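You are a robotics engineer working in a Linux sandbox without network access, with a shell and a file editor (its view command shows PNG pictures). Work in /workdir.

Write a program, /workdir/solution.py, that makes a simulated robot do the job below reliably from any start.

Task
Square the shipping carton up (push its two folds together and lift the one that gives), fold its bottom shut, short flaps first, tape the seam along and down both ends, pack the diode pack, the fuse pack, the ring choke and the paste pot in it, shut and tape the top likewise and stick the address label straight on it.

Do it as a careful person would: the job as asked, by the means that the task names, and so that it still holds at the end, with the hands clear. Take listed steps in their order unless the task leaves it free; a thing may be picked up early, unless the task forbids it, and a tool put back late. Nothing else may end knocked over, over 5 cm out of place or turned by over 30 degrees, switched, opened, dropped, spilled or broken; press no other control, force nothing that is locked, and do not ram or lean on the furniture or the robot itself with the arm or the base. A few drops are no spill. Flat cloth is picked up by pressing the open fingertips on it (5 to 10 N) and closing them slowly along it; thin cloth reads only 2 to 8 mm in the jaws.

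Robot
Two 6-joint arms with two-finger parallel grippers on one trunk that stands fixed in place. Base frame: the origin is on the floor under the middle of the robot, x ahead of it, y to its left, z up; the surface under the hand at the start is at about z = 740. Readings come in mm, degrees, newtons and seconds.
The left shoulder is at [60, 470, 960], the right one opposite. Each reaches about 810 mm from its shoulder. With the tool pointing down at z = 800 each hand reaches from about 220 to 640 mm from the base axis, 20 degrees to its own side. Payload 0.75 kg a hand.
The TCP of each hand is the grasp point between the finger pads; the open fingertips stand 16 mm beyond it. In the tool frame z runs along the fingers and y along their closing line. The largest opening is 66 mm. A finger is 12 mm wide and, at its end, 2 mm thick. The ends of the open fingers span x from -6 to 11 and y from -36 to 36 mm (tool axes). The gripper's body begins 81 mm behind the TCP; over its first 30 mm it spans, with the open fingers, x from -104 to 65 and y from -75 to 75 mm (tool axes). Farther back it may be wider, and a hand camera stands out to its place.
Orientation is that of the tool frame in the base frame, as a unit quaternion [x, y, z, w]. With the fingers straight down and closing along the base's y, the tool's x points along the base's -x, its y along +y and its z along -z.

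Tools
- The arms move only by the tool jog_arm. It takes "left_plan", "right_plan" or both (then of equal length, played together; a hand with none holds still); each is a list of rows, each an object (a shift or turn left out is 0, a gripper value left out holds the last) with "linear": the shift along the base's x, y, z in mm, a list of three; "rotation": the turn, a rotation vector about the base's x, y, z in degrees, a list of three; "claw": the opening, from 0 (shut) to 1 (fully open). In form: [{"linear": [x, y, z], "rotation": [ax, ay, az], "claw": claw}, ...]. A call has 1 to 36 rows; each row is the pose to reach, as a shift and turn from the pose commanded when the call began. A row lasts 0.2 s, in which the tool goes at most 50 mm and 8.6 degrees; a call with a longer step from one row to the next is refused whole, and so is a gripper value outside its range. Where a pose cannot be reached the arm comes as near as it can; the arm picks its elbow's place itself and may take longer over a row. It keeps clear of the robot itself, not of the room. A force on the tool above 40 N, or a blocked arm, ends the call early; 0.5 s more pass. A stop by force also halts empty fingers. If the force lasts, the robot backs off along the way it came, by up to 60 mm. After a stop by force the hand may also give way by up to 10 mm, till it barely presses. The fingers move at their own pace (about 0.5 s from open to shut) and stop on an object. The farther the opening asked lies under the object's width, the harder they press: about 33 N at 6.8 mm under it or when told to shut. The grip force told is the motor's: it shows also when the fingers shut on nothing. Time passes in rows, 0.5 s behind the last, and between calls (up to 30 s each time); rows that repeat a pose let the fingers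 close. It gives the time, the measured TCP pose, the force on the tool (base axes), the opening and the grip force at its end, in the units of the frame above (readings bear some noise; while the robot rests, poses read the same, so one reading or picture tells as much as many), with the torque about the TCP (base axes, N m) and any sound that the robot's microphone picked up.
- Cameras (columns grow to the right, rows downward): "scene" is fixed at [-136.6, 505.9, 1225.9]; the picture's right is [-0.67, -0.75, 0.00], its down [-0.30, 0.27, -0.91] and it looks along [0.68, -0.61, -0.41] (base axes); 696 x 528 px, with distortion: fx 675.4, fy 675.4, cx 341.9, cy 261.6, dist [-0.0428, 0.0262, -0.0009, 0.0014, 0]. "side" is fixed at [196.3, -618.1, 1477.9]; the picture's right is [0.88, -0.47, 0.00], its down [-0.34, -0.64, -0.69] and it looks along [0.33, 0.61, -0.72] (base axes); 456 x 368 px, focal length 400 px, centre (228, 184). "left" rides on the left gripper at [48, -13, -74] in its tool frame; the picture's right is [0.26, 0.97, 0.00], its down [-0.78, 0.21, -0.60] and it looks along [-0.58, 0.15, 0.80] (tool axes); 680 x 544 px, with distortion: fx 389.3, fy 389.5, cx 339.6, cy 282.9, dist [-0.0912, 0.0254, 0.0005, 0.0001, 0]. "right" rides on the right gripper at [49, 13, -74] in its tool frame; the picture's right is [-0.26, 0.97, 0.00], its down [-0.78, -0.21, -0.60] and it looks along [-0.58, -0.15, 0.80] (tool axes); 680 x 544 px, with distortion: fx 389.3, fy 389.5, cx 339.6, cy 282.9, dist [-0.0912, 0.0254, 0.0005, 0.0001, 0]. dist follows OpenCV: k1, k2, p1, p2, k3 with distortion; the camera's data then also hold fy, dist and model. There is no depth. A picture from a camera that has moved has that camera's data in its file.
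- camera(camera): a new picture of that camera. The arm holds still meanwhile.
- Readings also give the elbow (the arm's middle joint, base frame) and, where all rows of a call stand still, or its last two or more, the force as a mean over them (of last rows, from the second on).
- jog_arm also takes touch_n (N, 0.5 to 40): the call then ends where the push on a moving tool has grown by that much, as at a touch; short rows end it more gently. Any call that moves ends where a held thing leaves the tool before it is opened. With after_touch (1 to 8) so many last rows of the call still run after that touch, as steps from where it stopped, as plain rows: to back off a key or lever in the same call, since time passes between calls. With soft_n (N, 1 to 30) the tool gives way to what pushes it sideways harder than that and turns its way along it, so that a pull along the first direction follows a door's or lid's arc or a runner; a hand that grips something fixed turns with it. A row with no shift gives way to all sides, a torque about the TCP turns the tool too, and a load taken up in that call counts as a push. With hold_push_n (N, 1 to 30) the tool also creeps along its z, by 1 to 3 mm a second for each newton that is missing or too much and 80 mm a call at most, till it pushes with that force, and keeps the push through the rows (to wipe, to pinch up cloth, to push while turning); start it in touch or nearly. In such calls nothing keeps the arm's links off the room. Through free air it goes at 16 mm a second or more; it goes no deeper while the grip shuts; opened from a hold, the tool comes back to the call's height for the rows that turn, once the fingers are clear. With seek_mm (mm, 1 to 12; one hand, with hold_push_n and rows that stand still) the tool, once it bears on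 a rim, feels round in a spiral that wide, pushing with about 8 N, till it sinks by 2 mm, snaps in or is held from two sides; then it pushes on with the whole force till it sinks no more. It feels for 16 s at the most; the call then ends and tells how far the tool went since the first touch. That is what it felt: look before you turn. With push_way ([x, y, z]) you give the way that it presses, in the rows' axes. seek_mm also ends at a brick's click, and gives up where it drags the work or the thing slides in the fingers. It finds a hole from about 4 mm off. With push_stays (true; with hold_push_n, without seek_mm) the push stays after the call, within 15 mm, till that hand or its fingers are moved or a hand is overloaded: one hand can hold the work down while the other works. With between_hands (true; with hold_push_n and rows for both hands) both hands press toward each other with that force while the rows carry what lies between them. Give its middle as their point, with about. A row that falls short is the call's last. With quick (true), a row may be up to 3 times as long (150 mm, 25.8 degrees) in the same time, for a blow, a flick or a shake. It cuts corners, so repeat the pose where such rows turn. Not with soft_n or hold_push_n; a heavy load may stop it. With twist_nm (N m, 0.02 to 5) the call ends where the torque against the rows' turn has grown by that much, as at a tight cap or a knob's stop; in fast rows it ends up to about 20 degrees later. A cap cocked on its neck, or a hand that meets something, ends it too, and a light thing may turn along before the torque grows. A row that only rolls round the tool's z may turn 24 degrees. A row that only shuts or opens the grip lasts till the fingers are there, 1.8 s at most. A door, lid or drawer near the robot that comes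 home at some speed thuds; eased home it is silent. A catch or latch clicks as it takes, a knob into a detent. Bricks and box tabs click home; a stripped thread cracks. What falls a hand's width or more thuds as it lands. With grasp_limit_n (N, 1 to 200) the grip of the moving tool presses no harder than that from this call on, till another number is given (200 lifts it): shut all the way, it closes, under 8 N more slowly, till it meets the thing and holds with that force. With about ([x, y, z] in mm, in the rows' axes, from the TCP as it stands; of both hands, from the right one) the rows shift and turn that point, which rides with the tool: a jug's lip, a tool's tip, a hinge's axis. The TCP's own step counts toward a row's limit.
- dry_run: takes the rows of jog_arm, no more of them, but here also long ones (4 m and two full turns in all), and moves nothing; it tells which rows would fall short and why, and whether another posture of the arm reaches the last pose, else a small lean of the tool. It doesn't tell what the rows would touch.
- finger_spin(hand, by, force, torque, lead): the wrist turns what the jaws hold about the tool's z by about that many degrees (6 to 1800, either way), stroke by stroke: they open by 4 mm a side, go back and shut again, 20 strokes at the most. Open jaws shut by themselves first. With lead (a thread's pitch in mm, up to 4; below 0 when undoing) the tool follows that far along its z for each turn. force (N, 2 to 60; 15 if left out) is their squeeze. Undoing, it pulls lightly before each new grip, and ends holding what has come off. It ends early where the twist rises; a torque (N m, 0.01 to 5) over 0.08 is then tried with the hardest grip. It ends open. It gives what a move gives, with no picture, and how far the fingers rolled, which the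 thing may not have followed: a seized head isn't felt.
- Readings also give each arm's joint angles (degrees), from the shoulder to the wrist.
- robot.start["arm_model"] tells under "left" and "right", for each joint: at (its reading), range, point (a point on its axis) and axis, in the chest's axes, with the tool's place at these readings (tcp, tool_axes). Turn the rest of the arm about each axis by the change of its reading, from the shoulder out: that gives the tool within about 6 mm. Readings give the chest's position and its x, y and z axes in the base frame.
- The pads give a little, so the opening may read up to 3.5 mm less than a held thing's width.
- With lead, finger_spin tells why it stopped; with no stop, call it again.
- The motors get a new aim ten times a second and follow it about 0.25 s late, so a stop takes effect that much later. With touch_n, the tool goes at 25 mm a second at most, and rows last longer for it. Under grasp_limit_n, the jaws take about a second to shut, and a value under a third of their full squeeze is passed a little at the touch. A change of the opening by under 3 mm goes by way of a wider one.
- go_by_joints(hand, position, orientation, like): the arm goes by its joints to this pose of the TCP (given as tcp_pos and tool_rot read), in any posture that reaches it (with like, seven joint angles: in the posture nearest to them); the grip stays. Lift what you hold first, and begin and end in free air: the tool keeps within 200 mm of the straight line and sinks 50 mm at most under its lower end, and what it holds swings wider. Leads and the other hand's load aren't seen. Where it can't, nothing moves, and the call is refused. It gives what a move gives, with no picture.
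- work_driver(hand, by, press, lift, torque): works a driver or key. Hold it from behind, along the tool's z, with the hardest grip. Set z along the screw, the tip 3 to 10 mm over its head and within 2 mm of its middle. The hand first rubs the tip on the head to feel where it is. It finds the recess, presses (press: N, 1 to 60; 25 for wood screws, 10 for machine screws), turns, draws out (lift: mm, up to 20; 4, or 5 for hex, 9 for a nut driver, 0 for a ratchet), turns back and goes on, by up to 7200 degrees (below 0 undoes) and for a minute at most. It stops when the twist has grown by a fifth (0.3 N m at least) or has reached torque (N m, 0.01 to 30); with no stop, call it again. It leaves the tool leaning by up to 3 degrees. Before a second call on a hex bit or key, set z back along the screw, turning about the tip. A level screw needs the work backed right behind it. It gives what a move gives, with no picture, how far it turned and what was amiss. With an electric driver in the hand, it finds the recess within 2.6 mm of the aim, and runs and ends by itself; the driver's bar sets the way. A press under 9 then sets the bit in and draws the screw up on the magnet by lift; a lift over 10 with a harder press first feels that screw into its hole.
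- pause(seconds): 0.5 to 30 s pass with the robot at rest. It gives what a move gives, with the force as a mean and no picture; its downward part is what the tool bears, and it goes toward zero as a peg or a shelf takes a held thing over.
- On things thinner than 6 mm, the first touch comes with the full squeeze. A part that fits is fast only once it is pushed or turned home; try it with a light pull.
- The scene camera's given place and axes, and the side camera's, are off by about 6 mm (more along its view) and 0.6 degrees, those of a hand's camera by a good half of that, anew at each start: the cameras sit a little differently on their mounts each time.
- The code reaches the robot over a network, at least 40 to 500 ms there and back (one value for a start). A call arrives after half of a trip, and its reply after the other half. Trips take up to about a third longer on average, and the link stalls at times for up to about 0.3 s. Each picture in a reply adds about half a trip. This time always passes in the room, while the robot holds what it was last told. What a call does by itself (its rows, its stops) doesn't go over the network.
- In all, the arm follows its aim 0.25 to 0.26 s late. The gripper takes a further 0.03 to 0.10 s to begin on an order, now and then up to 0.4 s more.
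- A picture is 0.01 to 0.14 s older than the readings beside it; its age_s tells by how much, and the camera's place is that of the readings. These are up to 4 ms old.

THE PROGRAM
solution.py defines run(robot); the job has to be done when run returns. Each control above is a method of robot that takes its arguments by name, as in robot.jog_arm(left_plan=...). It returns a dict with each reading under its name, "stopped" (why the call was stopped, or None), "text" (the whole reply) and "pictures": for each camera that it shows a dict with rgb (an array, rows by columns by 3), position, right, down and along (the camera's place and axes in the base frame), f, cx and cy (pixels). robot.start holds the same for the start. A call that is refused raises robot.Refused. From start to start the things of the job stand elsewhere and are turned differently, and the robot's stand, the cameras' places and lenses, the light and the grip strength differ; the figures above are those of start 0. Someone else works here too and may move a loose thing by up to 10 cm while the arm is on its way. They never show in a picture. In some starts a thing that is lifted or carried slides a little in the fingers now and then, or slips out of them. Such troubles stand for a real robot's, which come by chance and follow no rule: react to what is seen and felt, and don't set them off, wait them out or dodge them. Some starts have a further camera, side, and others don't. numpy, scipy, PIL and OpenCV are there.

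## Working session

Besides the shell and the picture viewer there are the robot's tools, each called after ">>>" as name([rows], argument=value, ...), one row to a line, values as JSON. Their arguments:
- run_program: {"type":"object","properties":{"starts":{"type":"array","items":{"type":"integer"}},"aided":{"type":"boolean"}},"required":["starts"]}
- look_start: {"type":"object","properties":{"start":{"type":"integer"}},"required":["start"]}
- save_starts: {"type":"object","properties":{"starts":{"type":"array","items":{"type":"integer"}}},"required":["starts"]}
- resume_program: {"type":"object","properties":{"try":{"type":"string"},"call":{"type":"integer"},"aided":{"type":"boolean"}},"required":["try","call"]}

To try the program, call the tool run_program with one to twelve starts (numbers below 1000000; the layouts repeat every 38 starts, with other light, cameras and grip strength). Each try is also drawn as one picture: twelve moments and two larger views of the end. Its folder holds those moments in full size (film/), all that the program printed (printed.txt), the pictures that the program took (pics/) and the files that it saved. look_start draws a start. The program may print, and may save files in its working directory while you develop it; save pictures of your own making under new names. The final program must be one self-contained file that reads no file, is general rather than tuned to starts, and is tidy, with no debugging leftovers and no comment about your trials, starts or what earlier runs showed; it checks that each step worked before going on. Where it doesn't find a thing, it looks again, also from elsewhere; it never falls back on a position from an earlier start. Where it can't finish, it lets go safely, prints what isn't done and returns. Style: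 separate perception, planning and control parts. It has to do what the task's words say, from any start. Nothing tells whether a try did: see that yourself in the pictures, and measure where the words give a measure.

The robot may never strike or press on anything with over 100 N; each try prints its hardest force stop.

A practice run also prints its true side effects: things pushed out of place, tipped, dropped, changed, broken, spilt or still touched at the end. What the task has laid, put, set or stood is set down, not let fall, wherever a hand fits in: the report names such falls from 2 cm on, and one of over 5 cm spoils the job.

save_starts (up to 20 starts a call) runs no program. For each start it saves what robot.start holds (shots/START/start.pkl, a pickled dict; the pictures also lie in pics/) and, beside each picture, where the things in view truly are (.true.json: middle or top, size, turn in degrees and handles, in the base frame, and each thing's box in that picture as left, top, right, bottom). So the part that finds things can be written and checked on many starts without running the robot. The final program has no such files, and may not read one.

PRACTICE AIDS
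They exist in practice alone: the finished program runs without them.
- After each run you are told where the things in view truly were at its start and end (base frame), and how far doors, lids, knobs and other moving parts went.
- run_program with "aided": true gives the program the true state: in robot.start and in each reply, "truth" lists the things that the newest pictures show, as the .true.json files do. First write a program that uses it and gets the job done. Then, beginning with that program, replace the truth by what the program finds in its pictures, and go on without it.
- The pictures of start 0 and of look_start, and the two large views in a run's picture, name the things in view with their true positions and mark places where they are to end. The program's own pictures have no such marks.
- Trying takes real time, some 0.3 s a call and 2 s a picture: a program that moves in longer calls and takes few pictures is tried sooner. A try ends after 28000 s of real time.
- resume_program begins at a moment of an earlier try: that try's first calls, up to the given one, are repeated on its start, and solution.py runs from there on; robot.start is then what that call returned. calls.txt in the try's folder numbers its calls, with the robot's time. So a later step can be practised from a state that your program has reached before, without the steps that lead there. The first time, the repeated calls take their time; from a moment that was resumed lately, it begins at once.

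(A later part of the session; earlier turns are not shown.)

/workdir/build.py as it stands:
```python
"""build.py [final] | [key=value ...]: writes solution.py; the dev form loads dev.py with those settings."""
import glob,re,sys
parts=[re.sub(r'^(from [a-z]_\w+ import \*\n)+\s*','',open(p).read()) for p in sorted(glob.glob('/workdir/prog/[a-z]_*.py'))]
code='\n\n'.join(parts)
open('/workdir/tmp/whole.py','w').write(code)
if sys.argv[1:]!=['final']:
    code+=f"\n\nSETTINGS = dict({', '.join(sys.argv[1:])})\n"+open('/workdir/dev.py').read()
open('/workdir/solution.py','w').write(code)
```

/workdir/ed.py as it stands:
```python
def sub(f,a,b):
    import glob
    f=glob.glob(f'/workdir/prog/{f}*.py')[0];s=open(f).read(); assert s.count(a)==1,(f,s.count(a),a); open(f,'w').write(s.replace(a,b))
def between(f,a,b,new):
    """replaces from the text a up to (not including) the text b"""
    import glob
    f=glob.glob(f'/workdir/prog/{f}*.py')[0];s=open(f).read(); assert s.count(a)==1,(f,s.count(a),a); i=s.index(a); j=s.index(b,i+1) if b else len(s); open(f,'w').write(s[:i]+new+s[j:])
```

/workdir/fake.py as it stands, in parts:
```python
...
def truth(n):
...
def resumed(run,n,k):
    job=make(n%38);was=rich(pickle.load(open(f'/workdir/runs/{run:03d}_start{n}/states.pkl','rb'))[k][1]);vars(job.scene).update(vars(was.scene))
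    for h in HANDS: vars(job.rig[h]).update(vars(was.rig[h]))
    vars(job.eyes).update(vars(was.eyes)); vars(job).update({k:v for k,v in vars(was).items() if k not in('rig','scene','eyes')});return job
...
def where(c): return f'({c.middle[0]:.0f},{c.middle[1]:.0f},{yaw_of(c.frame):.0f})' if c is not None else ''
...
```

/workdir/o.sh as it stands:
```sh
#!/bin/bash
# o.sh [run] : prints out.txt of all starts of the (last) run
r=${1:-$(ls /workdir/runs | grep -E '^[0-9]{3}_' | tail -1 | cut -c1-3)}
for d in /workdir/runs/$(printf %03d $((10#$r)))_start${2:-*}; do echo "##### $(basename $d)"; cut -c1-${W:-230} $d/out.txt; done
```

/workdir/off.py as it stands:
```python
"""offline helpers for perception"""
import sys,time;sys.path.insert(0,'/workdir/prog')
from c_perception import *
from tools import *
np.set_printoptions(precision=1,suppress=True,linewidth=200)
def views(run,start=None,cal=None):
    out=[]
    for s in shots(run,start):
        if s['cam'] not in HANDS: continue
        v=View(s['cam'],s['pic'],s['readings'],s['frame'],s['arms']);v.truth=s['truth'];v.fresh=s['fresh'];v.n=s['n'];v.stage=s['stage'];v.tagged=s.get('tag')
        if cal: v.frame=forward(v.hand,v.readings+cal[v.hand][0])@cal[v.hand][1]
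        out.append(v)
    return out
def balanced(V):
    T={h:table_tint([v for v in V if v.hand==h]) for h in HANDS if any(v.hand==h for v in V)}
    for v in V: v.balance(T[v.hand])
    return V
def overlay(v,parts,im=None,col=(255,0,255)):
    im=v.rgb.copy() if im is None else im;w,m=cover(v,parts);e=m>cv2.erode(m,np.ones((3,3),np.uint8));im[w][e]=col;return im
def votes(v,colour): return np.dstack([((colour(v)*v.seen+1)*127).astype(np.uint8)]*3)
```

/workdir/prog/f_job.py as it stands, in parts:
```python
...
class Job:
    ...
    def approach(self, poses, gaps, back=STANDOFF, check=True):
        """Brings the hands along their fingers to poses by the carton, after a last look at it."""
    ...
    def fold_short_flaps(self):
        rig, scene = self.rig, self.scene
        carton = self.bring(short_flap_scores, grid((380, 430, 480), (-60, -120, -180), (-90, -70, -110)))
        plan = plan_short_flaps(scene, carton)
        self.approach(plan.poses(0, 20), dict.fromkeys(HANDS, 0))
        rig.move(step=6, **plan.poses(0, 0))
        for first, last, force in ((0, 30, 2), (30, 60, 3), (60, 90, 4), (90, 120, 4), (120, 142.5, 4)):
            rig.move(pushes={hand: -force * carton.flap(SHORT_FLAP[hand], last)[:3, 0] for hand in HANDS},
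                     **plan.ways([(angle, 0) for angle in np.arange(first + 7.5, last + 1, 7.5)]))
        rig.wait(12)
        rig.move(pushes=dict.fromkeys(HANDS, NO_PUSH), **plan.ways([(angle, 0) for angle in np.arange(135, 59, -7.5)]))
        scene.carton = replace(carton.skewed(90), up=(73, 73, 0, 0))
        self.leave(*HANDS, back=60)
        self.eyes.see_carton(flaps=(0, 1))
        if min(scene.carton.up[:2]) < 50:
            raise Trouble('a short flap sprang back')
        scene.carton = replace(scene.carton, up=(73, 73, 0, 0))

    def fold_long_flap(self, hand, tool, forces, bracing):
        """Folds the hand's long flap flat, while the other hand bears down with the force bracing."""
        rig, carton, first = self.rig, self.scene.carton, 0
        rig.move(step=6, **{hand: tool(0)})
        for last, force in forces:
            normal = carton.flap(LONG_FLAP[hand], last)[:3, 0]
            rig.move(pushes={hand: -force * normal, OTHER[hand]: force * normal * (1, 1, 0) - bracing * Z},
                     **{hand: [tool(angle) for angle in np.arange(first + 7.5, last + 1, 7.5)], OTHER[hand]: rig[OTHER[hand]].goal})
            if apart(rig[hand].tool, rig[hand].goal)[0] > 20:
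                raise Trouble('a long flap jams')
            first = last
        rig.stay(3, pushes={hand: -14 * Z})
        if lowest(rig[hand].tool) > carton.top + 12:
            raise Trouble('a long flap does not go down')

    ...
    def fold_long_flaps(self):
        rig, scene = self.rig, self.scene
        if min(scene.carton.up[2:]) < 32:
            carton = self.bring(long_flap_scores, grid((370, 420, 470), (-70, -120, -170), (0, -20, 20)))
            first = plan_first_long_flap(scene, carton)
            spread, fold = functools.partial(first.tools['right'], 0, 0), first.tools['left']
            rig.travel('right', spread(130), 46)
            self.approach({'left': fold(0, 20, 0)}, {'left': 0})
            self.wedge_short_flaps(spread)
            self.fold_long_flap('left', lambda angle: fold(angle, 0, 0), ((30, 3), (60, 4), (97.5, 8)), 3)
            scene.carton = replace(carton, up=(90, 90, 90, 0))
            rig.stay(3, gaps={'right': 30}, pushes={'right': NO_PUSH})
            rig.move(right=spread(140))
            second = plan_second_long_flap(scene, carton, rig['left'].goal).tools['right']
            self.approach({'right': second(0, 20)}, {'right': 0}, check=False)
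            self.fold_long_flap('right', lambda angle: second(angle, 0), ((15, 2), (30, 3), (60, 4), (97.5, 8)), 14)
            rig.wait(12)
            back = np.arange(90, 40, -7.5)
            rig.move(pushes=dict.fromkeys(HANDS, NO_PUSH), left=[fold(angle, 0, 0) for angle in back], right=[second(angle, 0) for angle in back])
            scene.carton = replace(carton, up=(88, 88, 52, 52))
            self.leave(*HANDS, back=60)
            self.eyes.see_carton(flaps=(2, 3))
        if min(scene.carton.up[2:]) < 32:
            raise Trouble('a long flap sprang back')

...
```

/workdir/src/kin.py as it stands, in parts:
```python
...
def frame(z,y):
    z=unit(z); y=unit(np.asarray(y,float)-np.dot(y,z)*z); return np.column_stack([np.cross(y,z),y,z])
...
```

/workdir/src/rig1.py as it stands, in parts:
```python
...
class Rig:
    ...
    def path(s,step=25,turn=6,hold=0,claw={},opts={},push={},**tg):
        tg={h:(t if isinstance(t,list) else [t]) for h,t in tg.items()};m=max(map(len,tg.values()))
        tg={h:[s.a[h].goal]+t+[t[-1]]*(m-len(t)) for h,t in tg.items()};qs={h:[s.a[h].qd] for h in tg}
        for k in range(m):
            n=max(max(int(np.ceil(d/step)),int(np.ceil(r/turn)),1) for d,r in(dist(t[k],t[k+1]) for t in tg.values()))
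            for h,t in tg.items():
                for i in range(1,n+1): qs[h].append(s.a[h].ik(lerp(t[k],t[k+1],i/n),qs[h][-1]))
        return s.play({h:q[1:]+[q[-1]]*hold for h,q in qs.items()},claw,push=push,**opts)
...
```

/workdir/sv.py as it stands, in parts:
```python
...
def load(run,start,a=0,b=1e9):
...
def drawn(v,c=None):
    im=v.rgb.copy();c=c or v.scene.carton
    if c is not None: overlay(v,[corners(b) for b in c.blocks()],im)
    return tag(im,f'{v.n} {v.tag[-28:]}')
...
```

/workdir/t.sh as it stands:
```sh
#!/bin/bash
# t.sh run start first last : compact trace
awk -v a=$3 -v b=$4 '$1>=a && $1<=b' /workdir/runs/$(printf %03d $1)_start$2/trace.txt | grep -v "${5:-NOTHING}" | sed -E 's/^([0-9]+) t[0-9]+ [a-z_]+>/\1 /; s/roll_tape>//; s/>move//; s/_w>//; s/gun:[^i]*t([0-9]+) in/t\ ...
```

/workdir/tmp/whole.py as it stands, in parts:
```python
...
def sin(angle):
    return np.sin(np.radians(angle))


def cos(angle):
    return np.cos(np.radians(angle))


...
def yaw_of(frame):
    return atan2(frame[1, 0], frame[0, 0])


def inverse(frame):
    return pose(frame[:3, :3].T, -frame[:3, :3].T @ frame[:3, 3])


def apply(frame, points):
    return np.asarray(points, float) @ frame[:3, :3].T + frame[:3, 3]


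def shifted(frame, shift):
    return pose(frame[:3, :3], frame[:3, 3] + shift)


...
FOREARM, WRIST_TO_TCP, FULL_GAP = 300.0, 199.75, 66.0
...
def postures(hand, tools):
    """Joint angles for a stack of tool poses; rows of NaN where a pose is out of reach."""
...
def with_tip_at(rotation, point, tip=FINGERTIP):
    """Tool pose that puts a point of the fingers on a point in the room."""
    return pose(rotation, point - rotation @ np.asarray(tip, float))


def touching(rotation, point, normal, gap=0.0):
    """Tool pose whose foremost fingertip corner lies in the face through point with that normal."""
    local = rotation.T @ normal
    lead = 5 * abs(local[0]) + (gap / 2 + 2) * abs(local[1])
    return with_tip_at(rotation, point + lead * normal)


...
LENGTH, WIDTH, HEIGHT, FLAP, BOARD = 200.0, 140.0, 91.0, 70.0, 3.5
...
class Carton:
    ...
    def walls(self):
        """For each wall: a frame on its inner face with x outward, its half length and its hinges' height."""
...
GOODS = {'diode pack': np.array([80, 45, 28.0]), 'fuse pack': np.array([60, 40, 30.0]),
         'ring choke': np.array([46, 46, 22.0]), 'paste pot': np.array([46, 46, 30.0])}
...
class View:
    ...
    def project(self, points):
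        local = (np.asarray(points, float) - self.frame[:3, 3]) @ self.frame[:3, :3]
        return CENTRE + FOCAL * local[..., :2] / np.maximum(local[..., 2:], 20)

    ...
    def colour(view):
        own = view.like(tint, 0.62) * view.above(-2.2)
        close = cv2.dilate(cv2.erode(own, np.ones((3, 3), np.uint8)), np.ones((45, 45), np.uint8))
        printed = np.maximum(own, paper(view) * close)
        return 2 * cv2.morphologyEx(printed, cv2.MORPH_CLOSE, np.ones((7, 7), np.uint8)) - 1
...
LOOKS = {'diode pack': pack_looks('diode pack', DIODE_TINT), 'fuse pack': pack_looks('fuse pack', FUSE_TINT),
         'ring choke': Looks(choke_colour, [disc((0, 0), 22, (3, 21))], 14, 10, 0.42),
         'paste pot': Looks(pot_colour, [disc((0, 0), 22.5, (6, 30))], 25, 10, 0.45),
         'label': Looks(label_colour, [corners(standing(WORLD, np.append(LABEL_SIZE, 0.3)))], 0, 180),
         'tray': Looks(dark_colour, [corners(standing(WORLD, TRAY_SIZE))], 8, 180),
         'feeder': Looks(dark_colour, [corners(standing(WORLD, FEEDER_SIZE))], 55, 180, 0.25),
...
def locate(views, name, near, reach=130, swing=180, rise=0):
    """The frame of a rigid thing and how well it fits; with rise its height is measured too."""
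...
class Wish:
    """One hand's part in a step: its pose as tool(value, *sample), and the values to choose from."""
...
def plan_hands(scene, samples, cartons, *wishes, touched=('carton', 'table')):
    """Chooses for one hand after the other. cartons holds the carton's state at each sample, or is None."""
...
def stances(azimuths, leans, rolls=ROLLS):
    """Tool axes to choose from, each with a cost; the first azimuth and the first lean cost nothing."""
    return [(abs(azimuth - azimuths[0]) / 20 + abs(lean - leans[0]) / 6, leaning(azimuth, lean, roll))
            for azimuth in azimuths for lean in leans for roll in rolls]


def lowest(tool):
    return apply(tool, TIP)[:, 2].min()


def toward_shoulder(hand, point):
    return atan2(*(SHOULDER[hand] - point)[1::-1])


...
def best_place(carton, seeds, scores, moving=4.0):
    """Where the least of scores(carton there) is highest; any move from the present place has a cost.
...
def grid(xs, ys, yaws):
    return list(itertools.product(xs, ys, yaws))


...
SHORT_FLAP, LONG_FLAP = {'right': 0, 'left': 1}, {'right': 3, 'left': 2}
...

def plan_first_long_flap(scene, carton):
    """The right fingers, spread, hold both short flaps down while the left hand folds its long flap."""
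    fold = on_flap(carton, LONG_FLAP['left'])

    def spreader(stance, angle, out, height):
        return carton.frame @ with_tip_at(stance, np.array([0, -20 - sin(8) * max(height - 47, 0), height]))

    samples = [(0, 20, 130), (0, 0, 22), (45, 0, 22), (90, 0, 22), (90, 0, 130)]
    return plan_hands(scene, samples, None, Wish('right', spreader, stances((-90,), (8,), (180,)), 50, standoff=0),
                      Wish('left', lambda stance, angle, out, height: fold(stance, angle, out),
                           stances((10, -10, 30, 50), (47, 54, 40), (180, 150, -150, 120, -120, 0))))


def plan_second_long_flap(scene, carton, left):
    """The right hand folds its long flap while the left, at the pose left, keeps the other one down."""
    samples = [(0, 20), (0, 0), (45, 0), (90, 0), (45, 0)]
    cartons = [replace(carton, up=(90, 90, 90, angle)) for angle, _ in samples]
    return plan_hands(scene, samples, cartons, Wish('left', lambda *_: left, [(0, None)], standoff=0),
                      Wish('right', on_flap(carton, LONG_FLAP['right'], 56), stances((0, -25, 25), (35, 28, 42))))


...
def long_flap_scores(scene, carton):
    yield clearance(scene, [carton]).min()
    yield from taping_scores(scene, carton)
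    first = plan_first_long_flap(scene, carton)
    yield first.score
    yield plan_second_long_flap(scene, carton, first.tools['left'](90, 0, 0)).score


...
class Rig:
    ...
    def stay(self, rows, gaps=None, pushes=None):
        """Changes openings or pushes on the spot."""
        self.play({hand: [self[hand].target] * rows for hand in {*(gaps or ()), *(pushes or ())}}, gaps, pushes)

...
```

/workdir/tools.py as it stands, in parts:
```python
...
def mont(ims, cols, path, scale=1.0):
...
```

```bash
cd /workdir && sed -n 120,215p prog/a_geometry.py
```

```text
    return np.asarray(points, float) @ frame[:3, :3].T + frame[:3, 3]


def shifted(frame, shift):
    return pose(frame[:3, :3], frame[:3, 3] + shift)


def backed(tool, length):
    """The tool's pose drawn back along its fingers."""
    return shifted(tool, -length * tool[:3, 2])


def blend(start, end, share):
    rotation = from_rotvec(share * to_rotvec(end[:3, :3] @ start[:3, :3].T)) @ start[:3, :3]
    return pose(rotation, start[:3, 3] + share * (end[:3, 3] - start[:3, 3]))


def apart(a, b):
    """Distance and angle between two poses."""
    cosine = (np.trace(a[:3, :3].T @ b[:3, :3]) - 1) / 2
    return np.linalg.norm(a[:3, 3] - b[:3, 3]), np.degrees(np.arccos(np.clip(cosine, -1, 1)))


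HANDS = ('left', 'right')
OTHER = {'left': 'right', 'right': 'left'}
SIDE = {'left': -1, 'right': 1}
SHOULDER = {'left': np.array([60.0, 470, 960]), 'right': np.array([60.0, -470, 960])}
UPPER_ARM = np.array([59.55, 0, 300])
FOREARM, WRIST_TO_TCP, FULL_GAP = 300.0, 199.75, 66.0
JOINT_LOW = np.array([-175, -104, 2, -175, 0, -175.0])    # the wrist is kept on one side of its singularity
JOINT_HIGH = np.array([175, 73, 178, 175, 126, 175.0])
FINGERTIP = np.array([3, 0, 16.0])


def links(hand, joints):
    """Rotations behind each joint, the elbow and the wrist, for one posture or a stack of them."""
    joints = np.asarray(joints, float)
    rotations, rotation = [], np.eye(3)
    for k, axis in enumerate((2, 1, 1, 2, 1, 2)):
        rotation = rotation @ turn(axis, joints[..., k] * (SIDE[hand] if axis == 2 else 1))
        rotations.append(rotation)
    elbow = SHOULDER[hand] + rotations[1] @ UPPER_ARM
    return rotations, elbow, elbow + FOREARM * rotations[2][..., 2]


def forward(hand, joints):
    rotations, _, wrist = links(hand, joints)
    return pose(rotations[5], wrist + WRIST_TO_TCP * rotations[5][:, 2])


def joint_axes(hand, joints):
    """A point on each joint's axis, the axes' directions, and the TCP."""
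    r, elbow, wrist = links(hand, joints)
    side = SIDE[hand]
    points = np.array([SHOULDER[hand], SHOULDER[hand], elbow, wrist, wrist, wrist])
    axes = np.array([side * r[0][:, 2], r[1][:, 1], r[2][:, 1], side * r[3][:, 2], r[4][:, 1], side * r[5][:, 2]])
    return points, axes, wrist + WRIST_TO_TCP * r[5][:, 2]


def jacobian(hand, joints):
    """The TCP's motion, in metres and radians, for a radian of each joint."""
    points, axes, tcp = joint_axes(hand, joints)
    return np.vstack([np.cross(axes, tcp - points).T / 1000, axes.T])


def postures(hand, tools):
    """Joint angles for a stack of tool poses; rows of NaN where a pose is out of reach."""
    tools = np.asarray(tools, float)
    wrist = tools[..., :3, 3] - WRIST_TO_TCP * tools[..., :3, 2] - SHOULDER[hand]
    upper, crook = np.linalg.norm(UPPER_ARM), atan2(UPPER_ARM[0], UPPER_ARM[2])
    cosine = ((wrist ** 2).sum(-1) - upper ** 2 - FOREARM ** 2) / (2 * upper * FOREARM)
    bend = np.degrees(np.arccos(np.where(np.abs(cosine) <= 1, cosine, np.nan)))
    swing = atan2(wrist[..., 1], wrist[..., 0])
    pitch = (atan2(np.hypot(wrist[..., 0], wrist[..., 1]), wrist[..., 2])
             - atan2(FOREARM * sin(bend), upper + FOREARM * cos(bend)))
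    m = np.swapaxes(rot_z(swing) @ rot_y(pitch + bend), -1, -2) @ tools[..., :3, :3]
    side = SIDE[hand]
    return np.stack([side * swing, pitch - crook, bend + crook, side * atan2(m[..., 1, 2], m[..., 0, 2]),
                     np.degrees(np.arccos(np.clip(m[..., 2, 2], -1, 1))),
                     side * atan2(m[..., 2, 1], -m[..., 2, 0])], -1)


def with_tip_at(rotation, point, tip=FINGERTIP):
    """Tool pose that puts a point of the fingers on a point in the room."""
    return pose(rotation, point - rotation @ np.asarray(tip, float))


def touching(rotation, point, normal, gap=0.0):
    """Tool pose whose foremost fingertip corner lies in the face through point with that normal."""
    local = rotation.T @ normal
    lead = 5 * abs(local[0]) + (gap / 2 + 2) * abs(local[1])
    return with_tip_at(rotation, point + lead * normal)
```

```bash
cd /workdir && cat > tmp/e1.py <<'EOF'
import sys;sys.path.insert(0,'/workdir')
from ed import *
between('d_s','def plan_first_long_flap','def plan_second_long_flap','''def astride_hinge(carton, index):
    """Open jaws, one above the other: the upper fingertip folds the flap, and the lower one ends up bracing the wall."""
    level = carton.walls()[index][0][:3, :3]
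    hinged = functools.cache(functools.partial(carton.flap, index))

    def tool(stance, angle, out, *_):
        flap, span = hinged(angle), -np.sign(stance[2, 1]) * FULL_GAP * stance[:, 1]
        radius = min((span[0] - BOARD * (1 - cos(angle)) - 1) / max(sin(angle), 0.1), 50)
        return shifted(touching(level @ stance, apply(flap, (BOARD + out, 0, radius)), flap[:3, 0]), level @ span / 2)
    return tool


def plan_first_long_flap(scene, carton):
    """The right fingers, spread, hold both short flaps down while the left hand folds its long flap."""
    def spreader(stance, angle, out, height):
        return carton.frame @ with_tip_at(stance, np.array([0, -20 - sin(8) * max(height - 47, 0), height]))

    samples = [(0, 20, 130), (0, 0, 22), (45, 0, 22), (90, 0, 22), (90, 0, 130)]
    return plan_hands(scene, samples, None, Wish('right', spreader, stances((-90,), (8,), (180,)), 50, standoff=0),
                      Wish('left', astride_hinge(carton, LONG_FLAP['left']), stances((10, -5, 25), (44, 38, 50), (-90, 90)), FULL_GAP))


''')
sub('f_',"self.approach({'left': fold(0, 20, 0)}, {'left': 0})","self.approach({'left': fold(0, 20)}, {'left': FULL_GAP})")
sub('f_',"lambda angle: fold(angle, 0, 0), ((30, 3), (60, 4), (97.5, 8)), 3)","lambda angle: fold(angle, 0), ((30, 3), (60, 4), (97.5, 10)), 3)")
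sub('f_',"((15, 2), (30, 3), (60, 4), (97.5, 8)), 14)","((15, 3), (30, 5), (60, 5), (97.5, 8)), 17)")
sub('f_',"left=[fold(angle, 0, 0) for angle in back]","left=[fold(angle, 0) for angle in back]")
sub('f_',"rig.stay(3, pushes={hand: -14 * Z})","rig.stay(3, pushes={hand: -16 * Z})")
sub('f_',"if lowest(rig[hand].tool) > carton.top + 12:","if uppermost(rig[hand].tool, rig[hand].gap) > carton.top + 12:")
sub('d_s',"def toward_shoulder",'''def uppermost(tool, gap):
    """The height of the higher fingertip."""
    return lowest(tool) + gap / 2 * abs(tool[2, 1])


def toward_shoulder''')
sub('f_',"if min(scene.carton.up[:2]) < 50:","if min(scene.carton.up[:2]) < 30:")
EOF
python tmp/e1.py; python build.py final; cat > tmp/t4.py <<'EOF'
import sys,os;sys.path.insert(0,'/workdir');os.environ['nobuild']='1'
from fake import *
for n in map(int,sys.argv[1:]):
    job=resumed(70,n,7);s=job.scene
    sc,c=best_place(s.carton,grid((370, 420, 470), (-70, -120, -170), (0, -20, 20)),lambda t:long_flap_scores(s,t),3)
    p=plan_first_long_flap(s,c);t=p.tools['left']
    print(n,round(sc,1),where(c),[round(x) for x in long_flap_scores(s,c)],postures('left',t(0,20)).round(),postures('left',t(90,0)).round())
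    for a in (0,60,90,97.5): print('  ',a,apply(inverse(c.frame)@t(a,0),[(3,33,16),(3,-33,16)]).ravel())
EOF
python tmp/t4.py 1 3 15
```

```text
1 11.7 (396,-122,-0) [29, 12, 20, 23, 12, 20, 20] [46. 24. 91. 43. 34. 27.] [52. 37. 78. 39. 31. 34.]
   0 [ -8.2 122.5  49.7   0.   75.8  95.5]
   60 [-8.2 75.7 28.5  0.  28.9 74.3]
   90 [-8.2 74.5  4.5  0.  27.7 50.4]
   97.5 [-8.2 74.3 -0.7  0.  27.5 45.1]
3 11.8 (396,-122,0) [31, 13, 20, 23, 12, 20, 20] [46. 24. 91. 44. 34. 26.] [52. 37. 78. 40. 31. 33.]
   0 [ -8.2 122.5  49.7  -0.   75.8  95.5]
   60 [-8.2 75.7 28.5 -0.  28.9 74.3]
   90 [-8.2 74.5  4.5 -0.  27.7 50.4]
   97.5 [-8.2 74.3 -0.7 -0.  27.5 45.1]
15 11.5 (396,-122,-0) [43, 13, 20, 23, 11, 20, 20] [46. 24. 91. 44. 34. 26.] [52. 37. 78. 40. 31. 33.]
   0 [ -8.2 122.5  49.7   0.   75.8  95.5]
   60 [-8.2 75.7 28.5  0.  28.9 74.3]
   90 [-8.2 74.5  4.5  0.  27.7 50.4]
   97.5 [-8.2 74.3 -0.7  0.  27.5 45.1]
```

```bash
cd /workdir && python - <<'EOF'
from sv import *
V=load(70,10,436,460)
for v in V: print(v.n,v.hand,v.tag[-50:])
mont([drawn(v) for v in V[-9:]],3,'tmp/a.png',.6)
EOF
```

```text
449 right pack>fetch_good>find_good>find>look>init
451 right pack>fetch_good>find_good>find>look>init
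453 right pack>fetch_good>find_good>find>look>init
455 right pack>fetch_good>find_good>find>look>init
457 right pack>fetch_good>find_good>find>look>init
```

View /workdir/tmp/a.png

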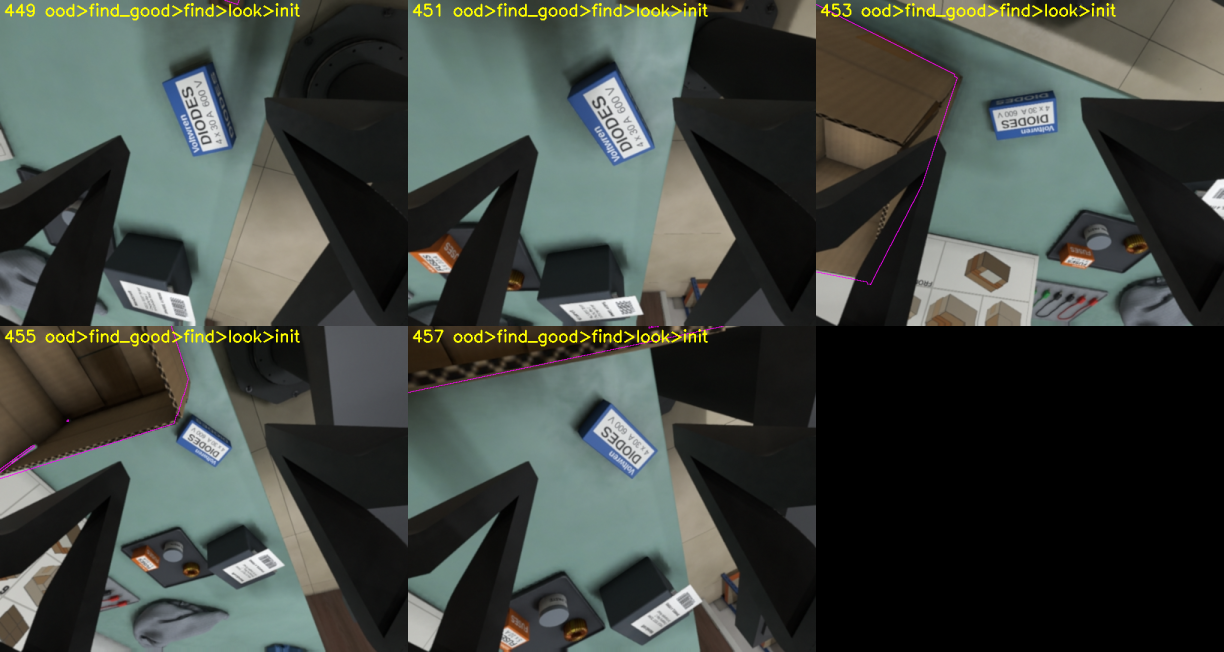

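```bash
cd /workdir && ./o.sh 70 10 | tail -22 | cut -c1-220; ./t.sh 70 10 395 448 | tail -42
```

```text
348 !! ['heard: rip, rip']
361 !! ['heard: snap']
376   see mine[ 392 -186  860]y-1 sk90 up[90 90 90 90] -> mine[ 395 -191  860]y-0 sk90 up[90 90 92 92] | true btf=2 c[ 386 -190  856]y0t90
== 9 turning the carton over call 376 t0 real 1332
376   carry [ 396. -119.] 0
396   see mine[ 395 -191  848]y-0 sk90 up[90 90 90 90] -> mine[ 416 -203  848]y-14 sk90 up[90 90 90 90] | true btf=3 ftf=2 c[ 409 -203  843]y75t87
396   carry [ 434. -133.] 166
416   see mine[ 416 -203  793]y166 sk90 up[90 90 90 90] -> mine[ 414 -204  793]y168 sk90 up[90 90 90 90] | true btf=3 c[ 411 -203  787]y168t90
== 10 packing the diode pack call 416 t0 real 1451
416   draw [ 424. -232.] -10
430   see mine[ 412 -303  793]y-10 sk90 up[0 0 0 0] -> mine[ 412 -305  793]y-8 sk90 up[0 0 0 0] | true btf=3 c[ 408 -303  787]y171t90
TROUBLE the diode pack was not found @ 457 pack>fetch_good>find_good>find>_t
463   see mine[ 412 -305  793]y-8 sk90 up[0 0 0 0] -> mine[ 413 -304  793]y-8 sk90 up[0 0 5 2] | true btf=3 c[ 408 -303  787]y171t90
TROUBLE the diode pack was not found @ 474 pack>fetch_good>find_good>find>_t
480   see mine[ 413 -304  793]y-8 sk90 up[0 0 5 2] -> mine[ 413 -303  793]y-8 sk90 up[0 0 5 0] | true btf=3 c[ 408 -303  787]y171t90
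TROUBLE the diode pack was not found @ 491 pack>fetch_good>find_good>find>_t
497   see mine[ 413 -303  793]y-8 sk90 up[0 0 5 0] -> mine[ 414 -303  793]y-8 sk90 up[0 0 5 0] | true btf=3 c[ 408 -303  787]y171t90
TROUBLE the diode pack was not found @ 508 pack>fetch_good>find_good>find>_t
514   see mine[ 414 -303  793]y-8 sk90 up[0 0 5 0] -> mine[ 414 -303  793]y-8 sk90 up[0 0 5 0] | true btf=3 c[ 408 -303  787]y171t90
TROUBLE the diode pack was not found @ 525 pack>fetch_good>find_good>find>_t
525 FAILED ("Trouble(Trouble('the diode pack was not found'))", ['attempt'])
== end call 525 t0 real 1796 cpu 99
398 carry>approach>travel |r [335 -232 811] e[-2 0 -3] F[-4 -4 4] g0.0/25 btf=3 ftf=2 c[409 -203 843]y75t87 
401 carry>approach |l [394 -25 796] e[0 -2 -1] F[-8 8 4] g0.3/26 |r [347 -211 793] e[0 0 -3] F[-3 -2 6] g0.0/25 btf=3 ftf=2 c[409 -203 843]y75t87 
402 carry>approach>settle |l [395 -22 793] e[1 2 -4] F[11 -10 -6] g0.3/26 |r [350 -209 799] e[3 1 3] F[4 1 -7] g0.0/26 btf=3 ftf=2 c[409 -203 843]y75t87 
403 carry>approach>settle |l [394 -23 795] e[0 1 -2] F[4 -4 -6] g0.3/26 |r [345 -210 796] e[-3 0 0] F[2 1 4] g0.0/25 btf=3 ftf=2 c[409 -203 843]y75t87 
404 carry>approach>settle |l [393 -24 798] e[-1 -1 1] F[2 -1 -8] g0.3/26 |r [348 -212 795] e[0 -1 -1] F[-2 -3 -1] g0.0/26 btf=3 ftf=2 c[409 -203 843]y75t87 
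405 carry |l [389 -43 802] e[0 0 5] F[-8 10 3] g0.3/25 |r [353 -193 794] e[0 -2 -2] F[-3 -4 4] g0.0/26 btf=3 ftf=2 c[409 -204 843]y75t87 
406 carry>stay |l [386 -48 803] e[-3 -4 6] F[-1 6 4] g0.3/26 |r [352 -192 793] e[0 -1 -3] F[-3 -6 2] g0.0/26 btf=4 ftf=2 c[411 -207 843]y78t87 
407 carry |l [370 -42 852] e[-4 -2 0] F[8 -2 -6] g0.3/26 |r [334 -185 852] e[-2 2 0] F[-4 -4 -4] g0.0/25 btf=4 ftf=3 c[412 -203 852]y167t90 
408 carry |l [371 -44 878] e[-8 -3 -1] F[-5 9 -2] g0.3/26 |r [340 -188 882] e[0 0 0] F[-8 -6 2] g0.0/26 btf=5 ftf=3 c[376 -196 807]y168t91 
409 carry |l [397 -50 865] e[-6 -4 7] F[-9 16 1] g0.3/25 |r [363 -193 864] e[-1 1 0] F[-8 -7 3] g0.0/26 btf=6 ftf=4 c[408 -200 792]y167t88 
410 carry |l [397 -49 855] e[-5 -2 4] F[4 2 4] g0.3/26 |r [365 -193 857] e[1 1 1] F[-8 -7 5] g0.0/25 btf=6 ftf=4 c[413 -202 787]y168t89 
411 carry |l [406 -27 853] e[-1 0 1] F[11 -12 -5] g0.3/26 |r [359 -215 858] e[0 -1 0] F[7 2 -8] g0.0/26 btf=3 c[411 -203 787]y168t90 
412 carry>leave |l [411 -7 876] e[-1 0 2] F[11 -10 -4] g0.3/26 |r [373 -242 864] e[1 -2 1] F[-3 0 -2] g0.0/26 btf=3 c[411 -203 787]y168t90 
413 see>see_carton>look>travel |l [328 26 1053] e[-1 -1 4] F[1 -3 -5] g66.0/0 btf=3 c[411 -203 787]y168t90 
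415 see>see_carton>look>travel |r [297 -267 1051] e[1 -2 1] F[6 4 3] g66.1/0 btf=3 c[411 -203 787]y168t90 
417 fetch_good>bring>draw>rest>travel |l [328 371 1002] e[2 -1 5] F[8 -3 2] g66.0/0 btf=3 c[411 -203 787]y168t90 
418 fetch_good>bring>draw>approach>travel |r [411 -204 922] e[0 -1 -1] F[-8 -5 -1] g29.9/0 btf=3 c[411 -203 787]y168t90 
420 fetch_good>bring>draw>approach |r [411 -205 877] e[0 -2 0] F[2 1 4] g29.9/0 btf=3 c[411 -203 787]y168t90 
421 fetch_good>bring>draw>approach>settle |r [411 -203 877] e[0 0 -1] F[-2 -3 2] g29.9/0 btf=3 c[411 -203 787]y168t90 
422 fetch_good>bring>draw>stay |r [411 -202 877] e[0 1 -1] F[1 1 4] g2.4/33 btf=3 c[411 -203 787]y168t90 
423 fetch_good>bring>draw |r [408 -300 880] e[-1 2 0] F[10 6 -3] g2.4/33 btf=3 c[408 -303 790]y171t91 
424 fetch_good>bring>draw |r [408 -301 878] e[-1 1 0] F[-3 -1 3] g2.4/33 btf=3 c[408 -303 787]y171t90 
425 fetch_good>bring>draw>stay |r [408 -301 877] e[-1 1 0] F[0 0 2] g26.1/0 btf=3 c[408 -303 787]y171t90 
426 fetch_good>bring>draw>leave |r [409 -301 923] e[0 2 0] F[2 1 -5] g26.1/0 btf=3 c[408 -303 787]y171t90 
427 fetch_good>bring>see>see_carton>look>travel |l [326 -63 1047] e[0 -1 1] F[-3 12 -3] g66.0/0 btf=3 c[408 -303 787]y171t90 
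429 fetch_good>bring>see>see_carton>look>travel |r [267 -339 1052] e[-1 2 2] F[5 3 2] g65.7/0 btf=3 c[408 -303 787]y171t90 
431 fetch_good>rest>travel |r [328 -371 995] e[2 2 -2] F[-5 -2 -2] g65.7/0 btf=3 c[408 -303 787]y171t90 
432 fetch_good>find_good>find>look>travel |l [563 276 876] e[-3 5 -3] F[-11 5 0] g66.0/0 btf=3 c[408 -303 787]y171t90 
434 fetch_good>take>travel |l [616 274 810] e[2 -2 3] F[-16 4 2] g66.0/0 c[408 -303 787]y171t90 
436 fetch_good>take>settle |l [613 274 807] e[-1 -2 0] F[1 0 3] g66.0/0 c[408 -303 787]y171t90 
437 fetch_good>take>settle |l [612 277 804] e[-2 1 -2] F[-17 3 2] g66.0/0 c[408 -303 787]y171t90 
438 fetch_good>take>settle |l [615 275 806] e[0 -1 -1] F[-3 0 -2] g66.0/0 c[408 -303 787]y171t90 
439 fetch_good>take |l [615 253 760] e[1 1 3] F[-14 3 5] g66.0/0 c[408 -303 787]y171t90 
440 fetch_good>take>settle |l [614 251 757] e[-1 0 -1] F[-17 4 3] g66.0/0 c[408 -303 787]y171t90 
441 fetch_good>take>close>stay |l [614 251 757] e[0 0 -1] F[-16 4 3] g43.4/33 c[408 -303 787]y171t90 
442 fetch_good>take |l [612 250 801] e[-2 -2 -7] F[3 -1 -6] g43.4/33 c[408 -303 787]y171t90 diode pack:[607 255 803]y-90t1 intool[7 -5 12]
443 fetch_good>set_aside>travel |l [350 -64 796] e[-3 1 -6] F[8 -16 -5] g43.4/33 btf=3 c[408 -303 787]y171t90 diode pack:[342 -58 800]y-62t1 intool[9 -4 9]
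444 fetch_good>set_aside |l [352 -64 751] e[-1 0 0] F[-1 3 3] g43.4/33 btf=3 c[408 -303 787]y171t90 diode pack:[343 -59 754]y-62t1 intool[10 -5 9]
445 fetch_good>set_aside>stay |l [352 -65 751] e[-1 -1 1] F[2 -4 0] g65.3/0 btf=3 c[408 -303 787]y171t90 diode pack:[343 -58 754]y-62t0 intool[12 -5 9]
446 fetch_good>set_aside>leave |l [341 -47 796] e[-1 -4 -3] F[7 -12 -6] g65.3/0 btf=3 c[408 -303 787]y171t90 
447 fetch_good>rest>travel |l [328 371 1000] e[2 -1 3] F[7 -3 2] g65.3/0 btf=3 c[408 -303 787]y171t90 
448 fetch_good>find_good>find>look>travel |r [322 -94 876] e[0 4 0] F[-3 -6 1] g65.7/0 btf=3 c[408 -303 787]y171t90 
```

```bash
cd /workdir && cat > tmp/t5.py <<'EOF'
import sys;sys.path.insert(0,'/workdir')
from sv import *
ims=[]
for st,a,b,name in ((10,449,453,'diode pack'),(30,625,631,'fuse pack')):
    for v in load(70,st,a,b)[:3]:
        near=v.scene.goods[name];f,q=locate([v],name,near,125);t=v.truth[name]
        print(st,v.n,near[:3,3].round(),f[:3,3].round(),round(yaw_of(f)),round(q,2),t['centre'],t['yaw'])
        m=LOOKS[name].colour(v)*v.seen;im=np.dstack([((m+1)*127).astype(np.uint8)]*3)
        overlay(v,[apply(f,p) for p in LOOKS[name].parts],im)
        c=v.project(f[:3,3]).astype(int).clip(120,424);s=np.s_[c[1]-120:c[1]+120,c[0]-120:c[0]+120]
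        ims+=[v.rgb[s],im[s]]
mont(ims,6,'tmp/a.png',.9)
EOF
python tmp/t5.py
```

```text
10 449 [351. -60. 744.] [350. -57. 744.] 118 0.45 [343.0, -58.0, 754.0] -62.0
10 451 [351. -60. 744.] [350. -56. 744.] 118 0.37 [343.0, -58.0, 754.0] -62.0
10 453 [351. -60. 744.] [350. -57. 744.] 119 0.53 [343.0, -58.0, 754.0] -62.0
30 631 [400. -20. 739.] [403. -18. 739.] 123 0.39 [401.0, -19.0, 755.0] -56.0
```

View /workdir/tmp/a.png

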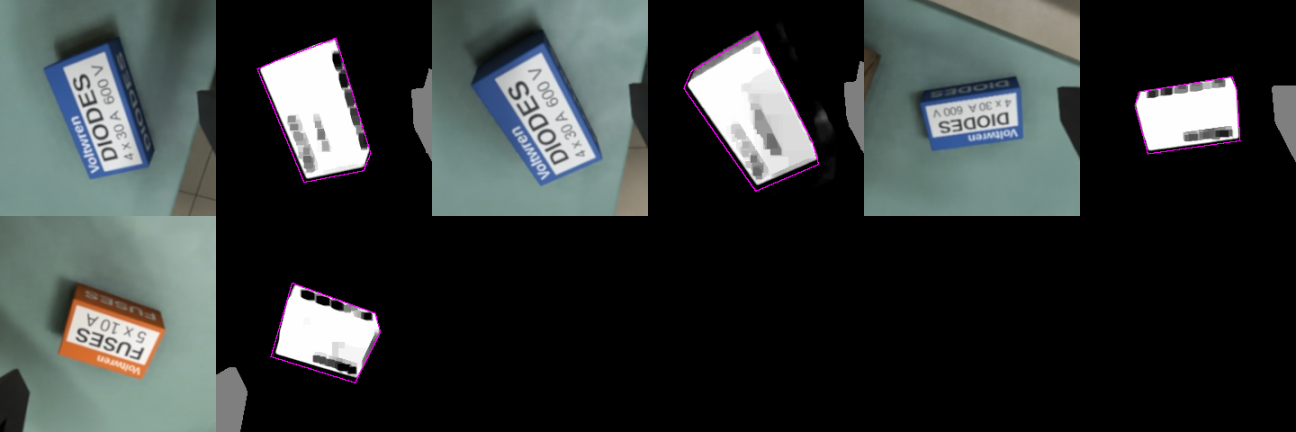

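```bash
cd /workdir && cat > tmp/t6.py <<'EOF'
import sys;sys.path.insert(0,'/workdir')
from sv import *
import c_perception as cp
for st in (10,30,12,15,1):
    V=[v for v in load(70,st) if ('find_good' in v.tag or 'take>confirm' in v.tag)]
    print(st,'table',V[0].scene.table,{k:V[0].truth[k].get('size') for k in GOODS if k in V[0].truth})
    for v in V[:14]:
        name=list(GOODS)[v.stage-10]
        if name not in v.scene.goods: continue
        near=v.scene.goods[name];t=v.truth[name]
        f,q=locate([v],name,near,0 if 'confirm' in v.tag else 125);f2,q2=locate([v],name,near,0 if 'confirm' in v.tag else 125,rise=4)
        print('  ',v.n,v.hand[0],name[:5],'conf' if 'confirm' in v.tag else 'find',(near[:2,3]-t['centre'][:2]).round(),(f[:2,3]-t['centre'][:2]).round(),round(q,2),'| rise',(f2[:2,3]-t['centre'][:2]).round(),round(f2[2,3]-near[2,3]),round(q2,2),'d',round(np.linalg.norm(v.frame[:3,3]-f[:3,3])))
EOF
python tmp/t6.py
```

```text
10 table 744.4354626306485 {'diode pack': [80.0, 45.0, 28.0], 'fuse pack': [60.0, 40.0, 30.0], 'ring choke': [46.0, 46.0, 22.0], 'paste pot': [46.0, 46.0, 30.0]}
   433 l diode find [7. 0.] [ 6. -0.] 0.85 | rise [ 7. -0.] -2 0.84 d 239
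   435 l diode conf [ 6. -0.] [ 5. -0.] 0.88 | rise [ 5. -0.] 0 0.89 d 156
   449 r diode find [ 8. -2.] [6. 1.] 0.45 | rise [8. 2.] -7 0.67 d 239
   451 r diode find [ 8. -2.] [7. 2.] 0.37 | rise [7. 8.] -15 0.71 d 218
   453 r diode find [ 8. -2.] [7. 1.] 0.53 | rise [10.  2.] -8 0.71 d 300
   455 r diode find [ 8. -2.] [6. 4.] 0.46 | rise [9. 6.] -10 0.55 d 385
   457 r diode find [ 8. -2.] [ 8. -2.] 0.42 | rise [5. 4.] -10 0.6 d 266
   466 r diode find [ 8. -2.] [6. 0.] 0.49 | rise [8. 3.] -9 0.73 d 238
   468 r diode find [ 8. -2.] [6. 2.] 0.36 | rise [7. 7.] -14 0.71 d 219
   470 r diode find [ 8. -2.] [6. 0.] 0.54 | rise [10.  2.] -9 0.7 d 299
   472 r diode find [ 8. -2.] [8. 2.] 0.43 | rise [12. 11.] -24 0.63 d 387
   474 r diode find [ 8. -2.] [ 8. -2.] 0.42 | rise [5. 5.] -12 0.6 d 265
   483 r diode find [ 8. -2.] [6. 0.] 0.48 | rise [8. 2.] -6 0.67 d 240
   485 r diode find [ 8. -2.] [8. 2.] 0.38 | rise [7. 8.] -15 0.72 d 217
30 table 739.0638047410046 {'diode pack': [80.0, 45.0, 28.0], 'fuse pack': [60.0, 40.0, 30.0], 'ring choke': [46.0, 46.0, 22.0], 'paste pot': [46.0, 46.0, 30.0]}
   570 l diode find [-3. -1.] [ 0. -1.] 0.73 | rise [ 2. -2.] -4 0.79 d 240
   572 l diode conf [ 0. -1.] [-1.  0.] 0.8 | rise [-0. -0.] -2 0.86 d 158
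   587 r diode find [ 0. -2.] [2. 2.] 0.53 | rise [4. 6.] -9 0.78 d 241
   589 r diode conf [2. 2.] [1. 3.] 0.41 | rise [2. 6.] -5 0.8 d 152
   618 l fuse  find [-1.  0.] [0. 0.] 0.78 | rise [1. 0.] -4 0.89 d 239
   620 l fuse  conf [0. 0.] [-0.  0.] 0.69 | rise [1. 0.] -2 0.8 d 152
   631 r fuse  find [-1. -1.] [2. 1.] 0.39 | rise [3. 3.] -9 0.63 d 240
   633 r fuse  find [-1. -1.] [0. 0.] 0.35 | rise [3. 6.] -15 0.64 d 217
   635 r fuse  find [-1. -1.] [2. 1.] 0.41 | rise [6. 3.] -13 0.62 d 299
   637 r fuse  find [-1. -1.] [3. 2.] 0.3 | rise [3. 5.] -12 0.42 d 384
   639 r fuse  find [-1. -1.] [-0.  1.] 0.36 | rise [ 1. 12.] -29 0.4 d 264
   648 r fuse  find [-1. -1.] [2. 2.] 0.42 | rise [3. 3.] -8 0.62 d 242
   650 r fuse  find [-1. -1.] [1. 2.] 0.34 | rise [2. 6.] -15 0.61 d 219
   652 r fuse  find [-1. -1.] [2. 0.] 0.42 | rise [5. 2.] -11 0.6 d 298
12 table 739.7294784053161 {'diode pack': [80.0, 45.0, 28.0], 'fuse pack': [60.0, 40.0, 30.0], 'ring choke': [46.0, 46.0, 22.0], 'paste pot': [46.0, 46.0, 30.0]}
   417 l diode find [-3. -4.] [-1. -2.] 0.72 | rise [ 1. -4.] -6 0.77 d 238
   419 l diode conf [-1. -2.] [-2. -1.] 0.85 | rise [-2. -2.] -1 0.9 d 158
   432 r diode find [-3.  1.] [-2. -0.] 0.54 | rise [1. 3.] -9 0.7 d 240
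   434 r diode conf [-2. -0.] [-3. 16.] 0.46 | rise [-3. 19.] -5 0.42 d 165
   456 r diode find [-2. -0.] [-2. -1.] 0.53 | rise [-1.  1.] -4 0.65 d 240
   458 r diode conf [-2. -1.] [-3. 16.] 0.42 | rise [-3. 19.] -5 0.45 d 164
   467 r diode find [-2. -1.] [-1.  1.] 0.52 | rise [-1.  1.] -6 0.69 d 240
   485 l fuse  find [-2. -5.] [-0. -3.] 0.79 | rise [ 2. -5.] -5 0.89 d 240
   487 l fuse  conf [-0. -3.] [-1. -4.] 0.68 | rise [-0. -6.] -2 0.82 d 157
   500 r fuse  find [-2. 11.] [-2. 14.] 0.16 | rise [ 6. 17.] -24 0.45 d 240
   502 r fuse  find [-2. 11.] [-3. -1.] 0.49 | rise [-2.  0.] -15 0.47 d 214
   504 r fuse  find [-2. 11.] [-1. -1.] 0.56 | rise [ 2. -1.] -10 0.72 d 298
   506 r fuse  conf [-2. -1.] [-3. -3.] 0.72 | rise [-4. -4.] -2 0.81 d 162
   524 l ring  find [-2. -4.] [-2. -1.] 0.75 | rise [ 0. -3.] -6 0.87 d 240
15 table 738.3178145731631 {'diode pack': [80.0, 45.0, 28.0], 'fuse pack': [60.0, 40.0, 30.0], 'ring choke': [46.0, 46.0, 22.0], 'paste pot': [46.0, 46.0, 30.0]}
   454 l diode find [-6. -6.] [-2.  4.] 0.75 | rise [-0.  4.] -2 0.79 d 239
   456 l diode conf [-2.  4.] [-2.  7.] 0.58 | rise [2. 7.] -4 0.53 d 167
   470 r diode find [-3. 15.] [-2.  2.] 0.73 | rise [-2.  3.] -2 0.81 d 236
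   472 r diode conf [-2.  2.] [-2.  0.] 0.89 | rise [-2. -0.] -1 0.91 d 144
   491 l fuse  find [ -4. -14.] [-2.  4.] 0.58 | rise [-0.  2.] -6 0.7 d 236
   493 l fuse  conf [-2.  4.] [-1.  5.] 0.72 | rise [-0.  5.] -1 0.79 d 155
   508 r fuse  find [-4.  2.] [-1.  3.] 0.45 | rise [0. 6.] -10 0.57 d 242
   510 r fuse  find [-4.  2.] [-3.  2.] 0.54 | rise [-2.  4.] -6 0.64 d 215
   512 r fuse  find [-4.  2.] [-1.  2.] 0.52 | rise [3. 3.] -8 0.65 d 302
   514 r fuse  find [-4.  2.] [-1.  2.] 0.4 | rise [ 0. 10.] -18 0.56 d 386
   516 r fuse  find [-4.  2.] [-3.  2.] 0.29 | rise [-8.  9.] -20 0.5 d 262
   552 r fuse  find [-4.  2.] [-1.  4.] 0.47 | rise [0. 6.] -10 0.6 d 240
   554 r fuse  find [-4.  2.] [-2.  2.] 0.53 | rise [-3.  4.] -8 0.64 d 215
   556 r fuse  find [-4.  2.] [-1.  0.] 0.51 | rise [3. 3.] -12 0.64 d 302
1 table 741.9376593737156 {'diode pack': [80.0, 45.0, 28.0], 'fuse pack': [60.0, 40.0, 30.0], 'ring choke': [46.0, 46.0, 22.0], 'paste pot': [46.0, 46.0, 30.0]}
   319 l diode find [0. 1.] [-1.  1.] 0.85 | rise [0. 1.] -2 0.87 d 241
   321 l diode conf [-1.  1.] [-2. -0.] 0.87 | rise [-1. -1.] -1 0.88 d 159
   335 r diode find [0. 0.] [0. 2.] 0.59 | rise [0. 5.] -4 0.75 d 241
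   337 r diode conf [0. 2.] [-3.  6.] 0.42 | rise [-3.  6.] -4 0.68 d 148
   359 l fuse  find [1. 1.] [-0.  1.] 0.77 | rise [2. 0.] -4 0.9 d 240
   361 l fuse  conf [-0.  1.] [-0.  0.] 0.83 | rise [-0. -0.] -1 0.86 d 156
   377 r fuse  find [ 4. -2.] [-1.  4.] 0.48 | rise [2. 6.] -9 0.66 d 242
   379 r fuse  find [ 4. -2.] [0. 4.] 0.46 | rise [-0.  8.] -12 0.64 d 219
   381 r fuse  find [ 4. -2.] [0. 3.] 0.53 | rise [3. 5.] -10 0.75 d 299
   383 r fuse  find [ 4. -2.] [1. 4.] 0.45 | rise [ 4. 13.] -23 0.6 d 386
   385 r fuse  find [ 4. -2.] [-0.  4.] 0.39 | rise [-4. 10.] -18 0.58 d 267
   394 r fuse  find [ 4. -2.] [0. 4.] 0.46 | rise [0. 5.] -4 0.55 d 241
   396 r fuse  find [ 4. -2.] [0. 4.] 0.48 | rise [-0.  7.] -10 0.65 d 219
   398 r fuse  find [ 4. -2.] [0. 3.] 0.54 | rise [3. 4.] -9 0.72 d 298
```

```bash
cd /workdir && cat > tmp/t5.py <<'EOF'
import sys;sys.path.insert(0,'/workdir')
from sv import *
ims=[]
for st,ns in ((12,(434,500,502)),(15,(456,491,516)),(1,(337,)),(30,(589,637))):
    for v in [v for v in load(70,st,min(ns),max(ns)) if v.n in ns]:
        name=list(GOODS)[v.stage-10]
        near=v.scene.goods[name];f,q=locate([v],name,near,0 if 'confirm' in v.tag else 125);t=v.truth[name]
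        print(st,v.n,(f[:2,3]-t['centre'][:2]).round(),round(q,2))
        m=LOOKS[name].colour(v)*v.seen;im=np.dstack([((m+1)*127).astype(np.uint8)]*3)
        overlay(v,[apply(f,p) for p in LOOKS[name].parts],im)
        c=v.project(f[:3,3]).astype(int).clip(150,394);s=np.s_[c[1]-150:c[1]+150,c[0]-150:c[0]+150]
        ims+=[v.rgb[s],im[s]]
mont(ims,6,'tmp/a.png',.75)
EOF
python tmp/t5.py
```

```text
12 434 [-3. 16.] 0.46
12 500 [-2. 14.] 0.16
12 502 [-3. -1.] 0.49
15 456 [-2.  7.] 0.58
15 491 [-2.  4.] 0.58
15 516 [-3.  2.] 0.29
1 337 [-3.  6.] 0.42
30 589 [1. 3.] 0.41
30 637 [3. 2.] 0.3
```

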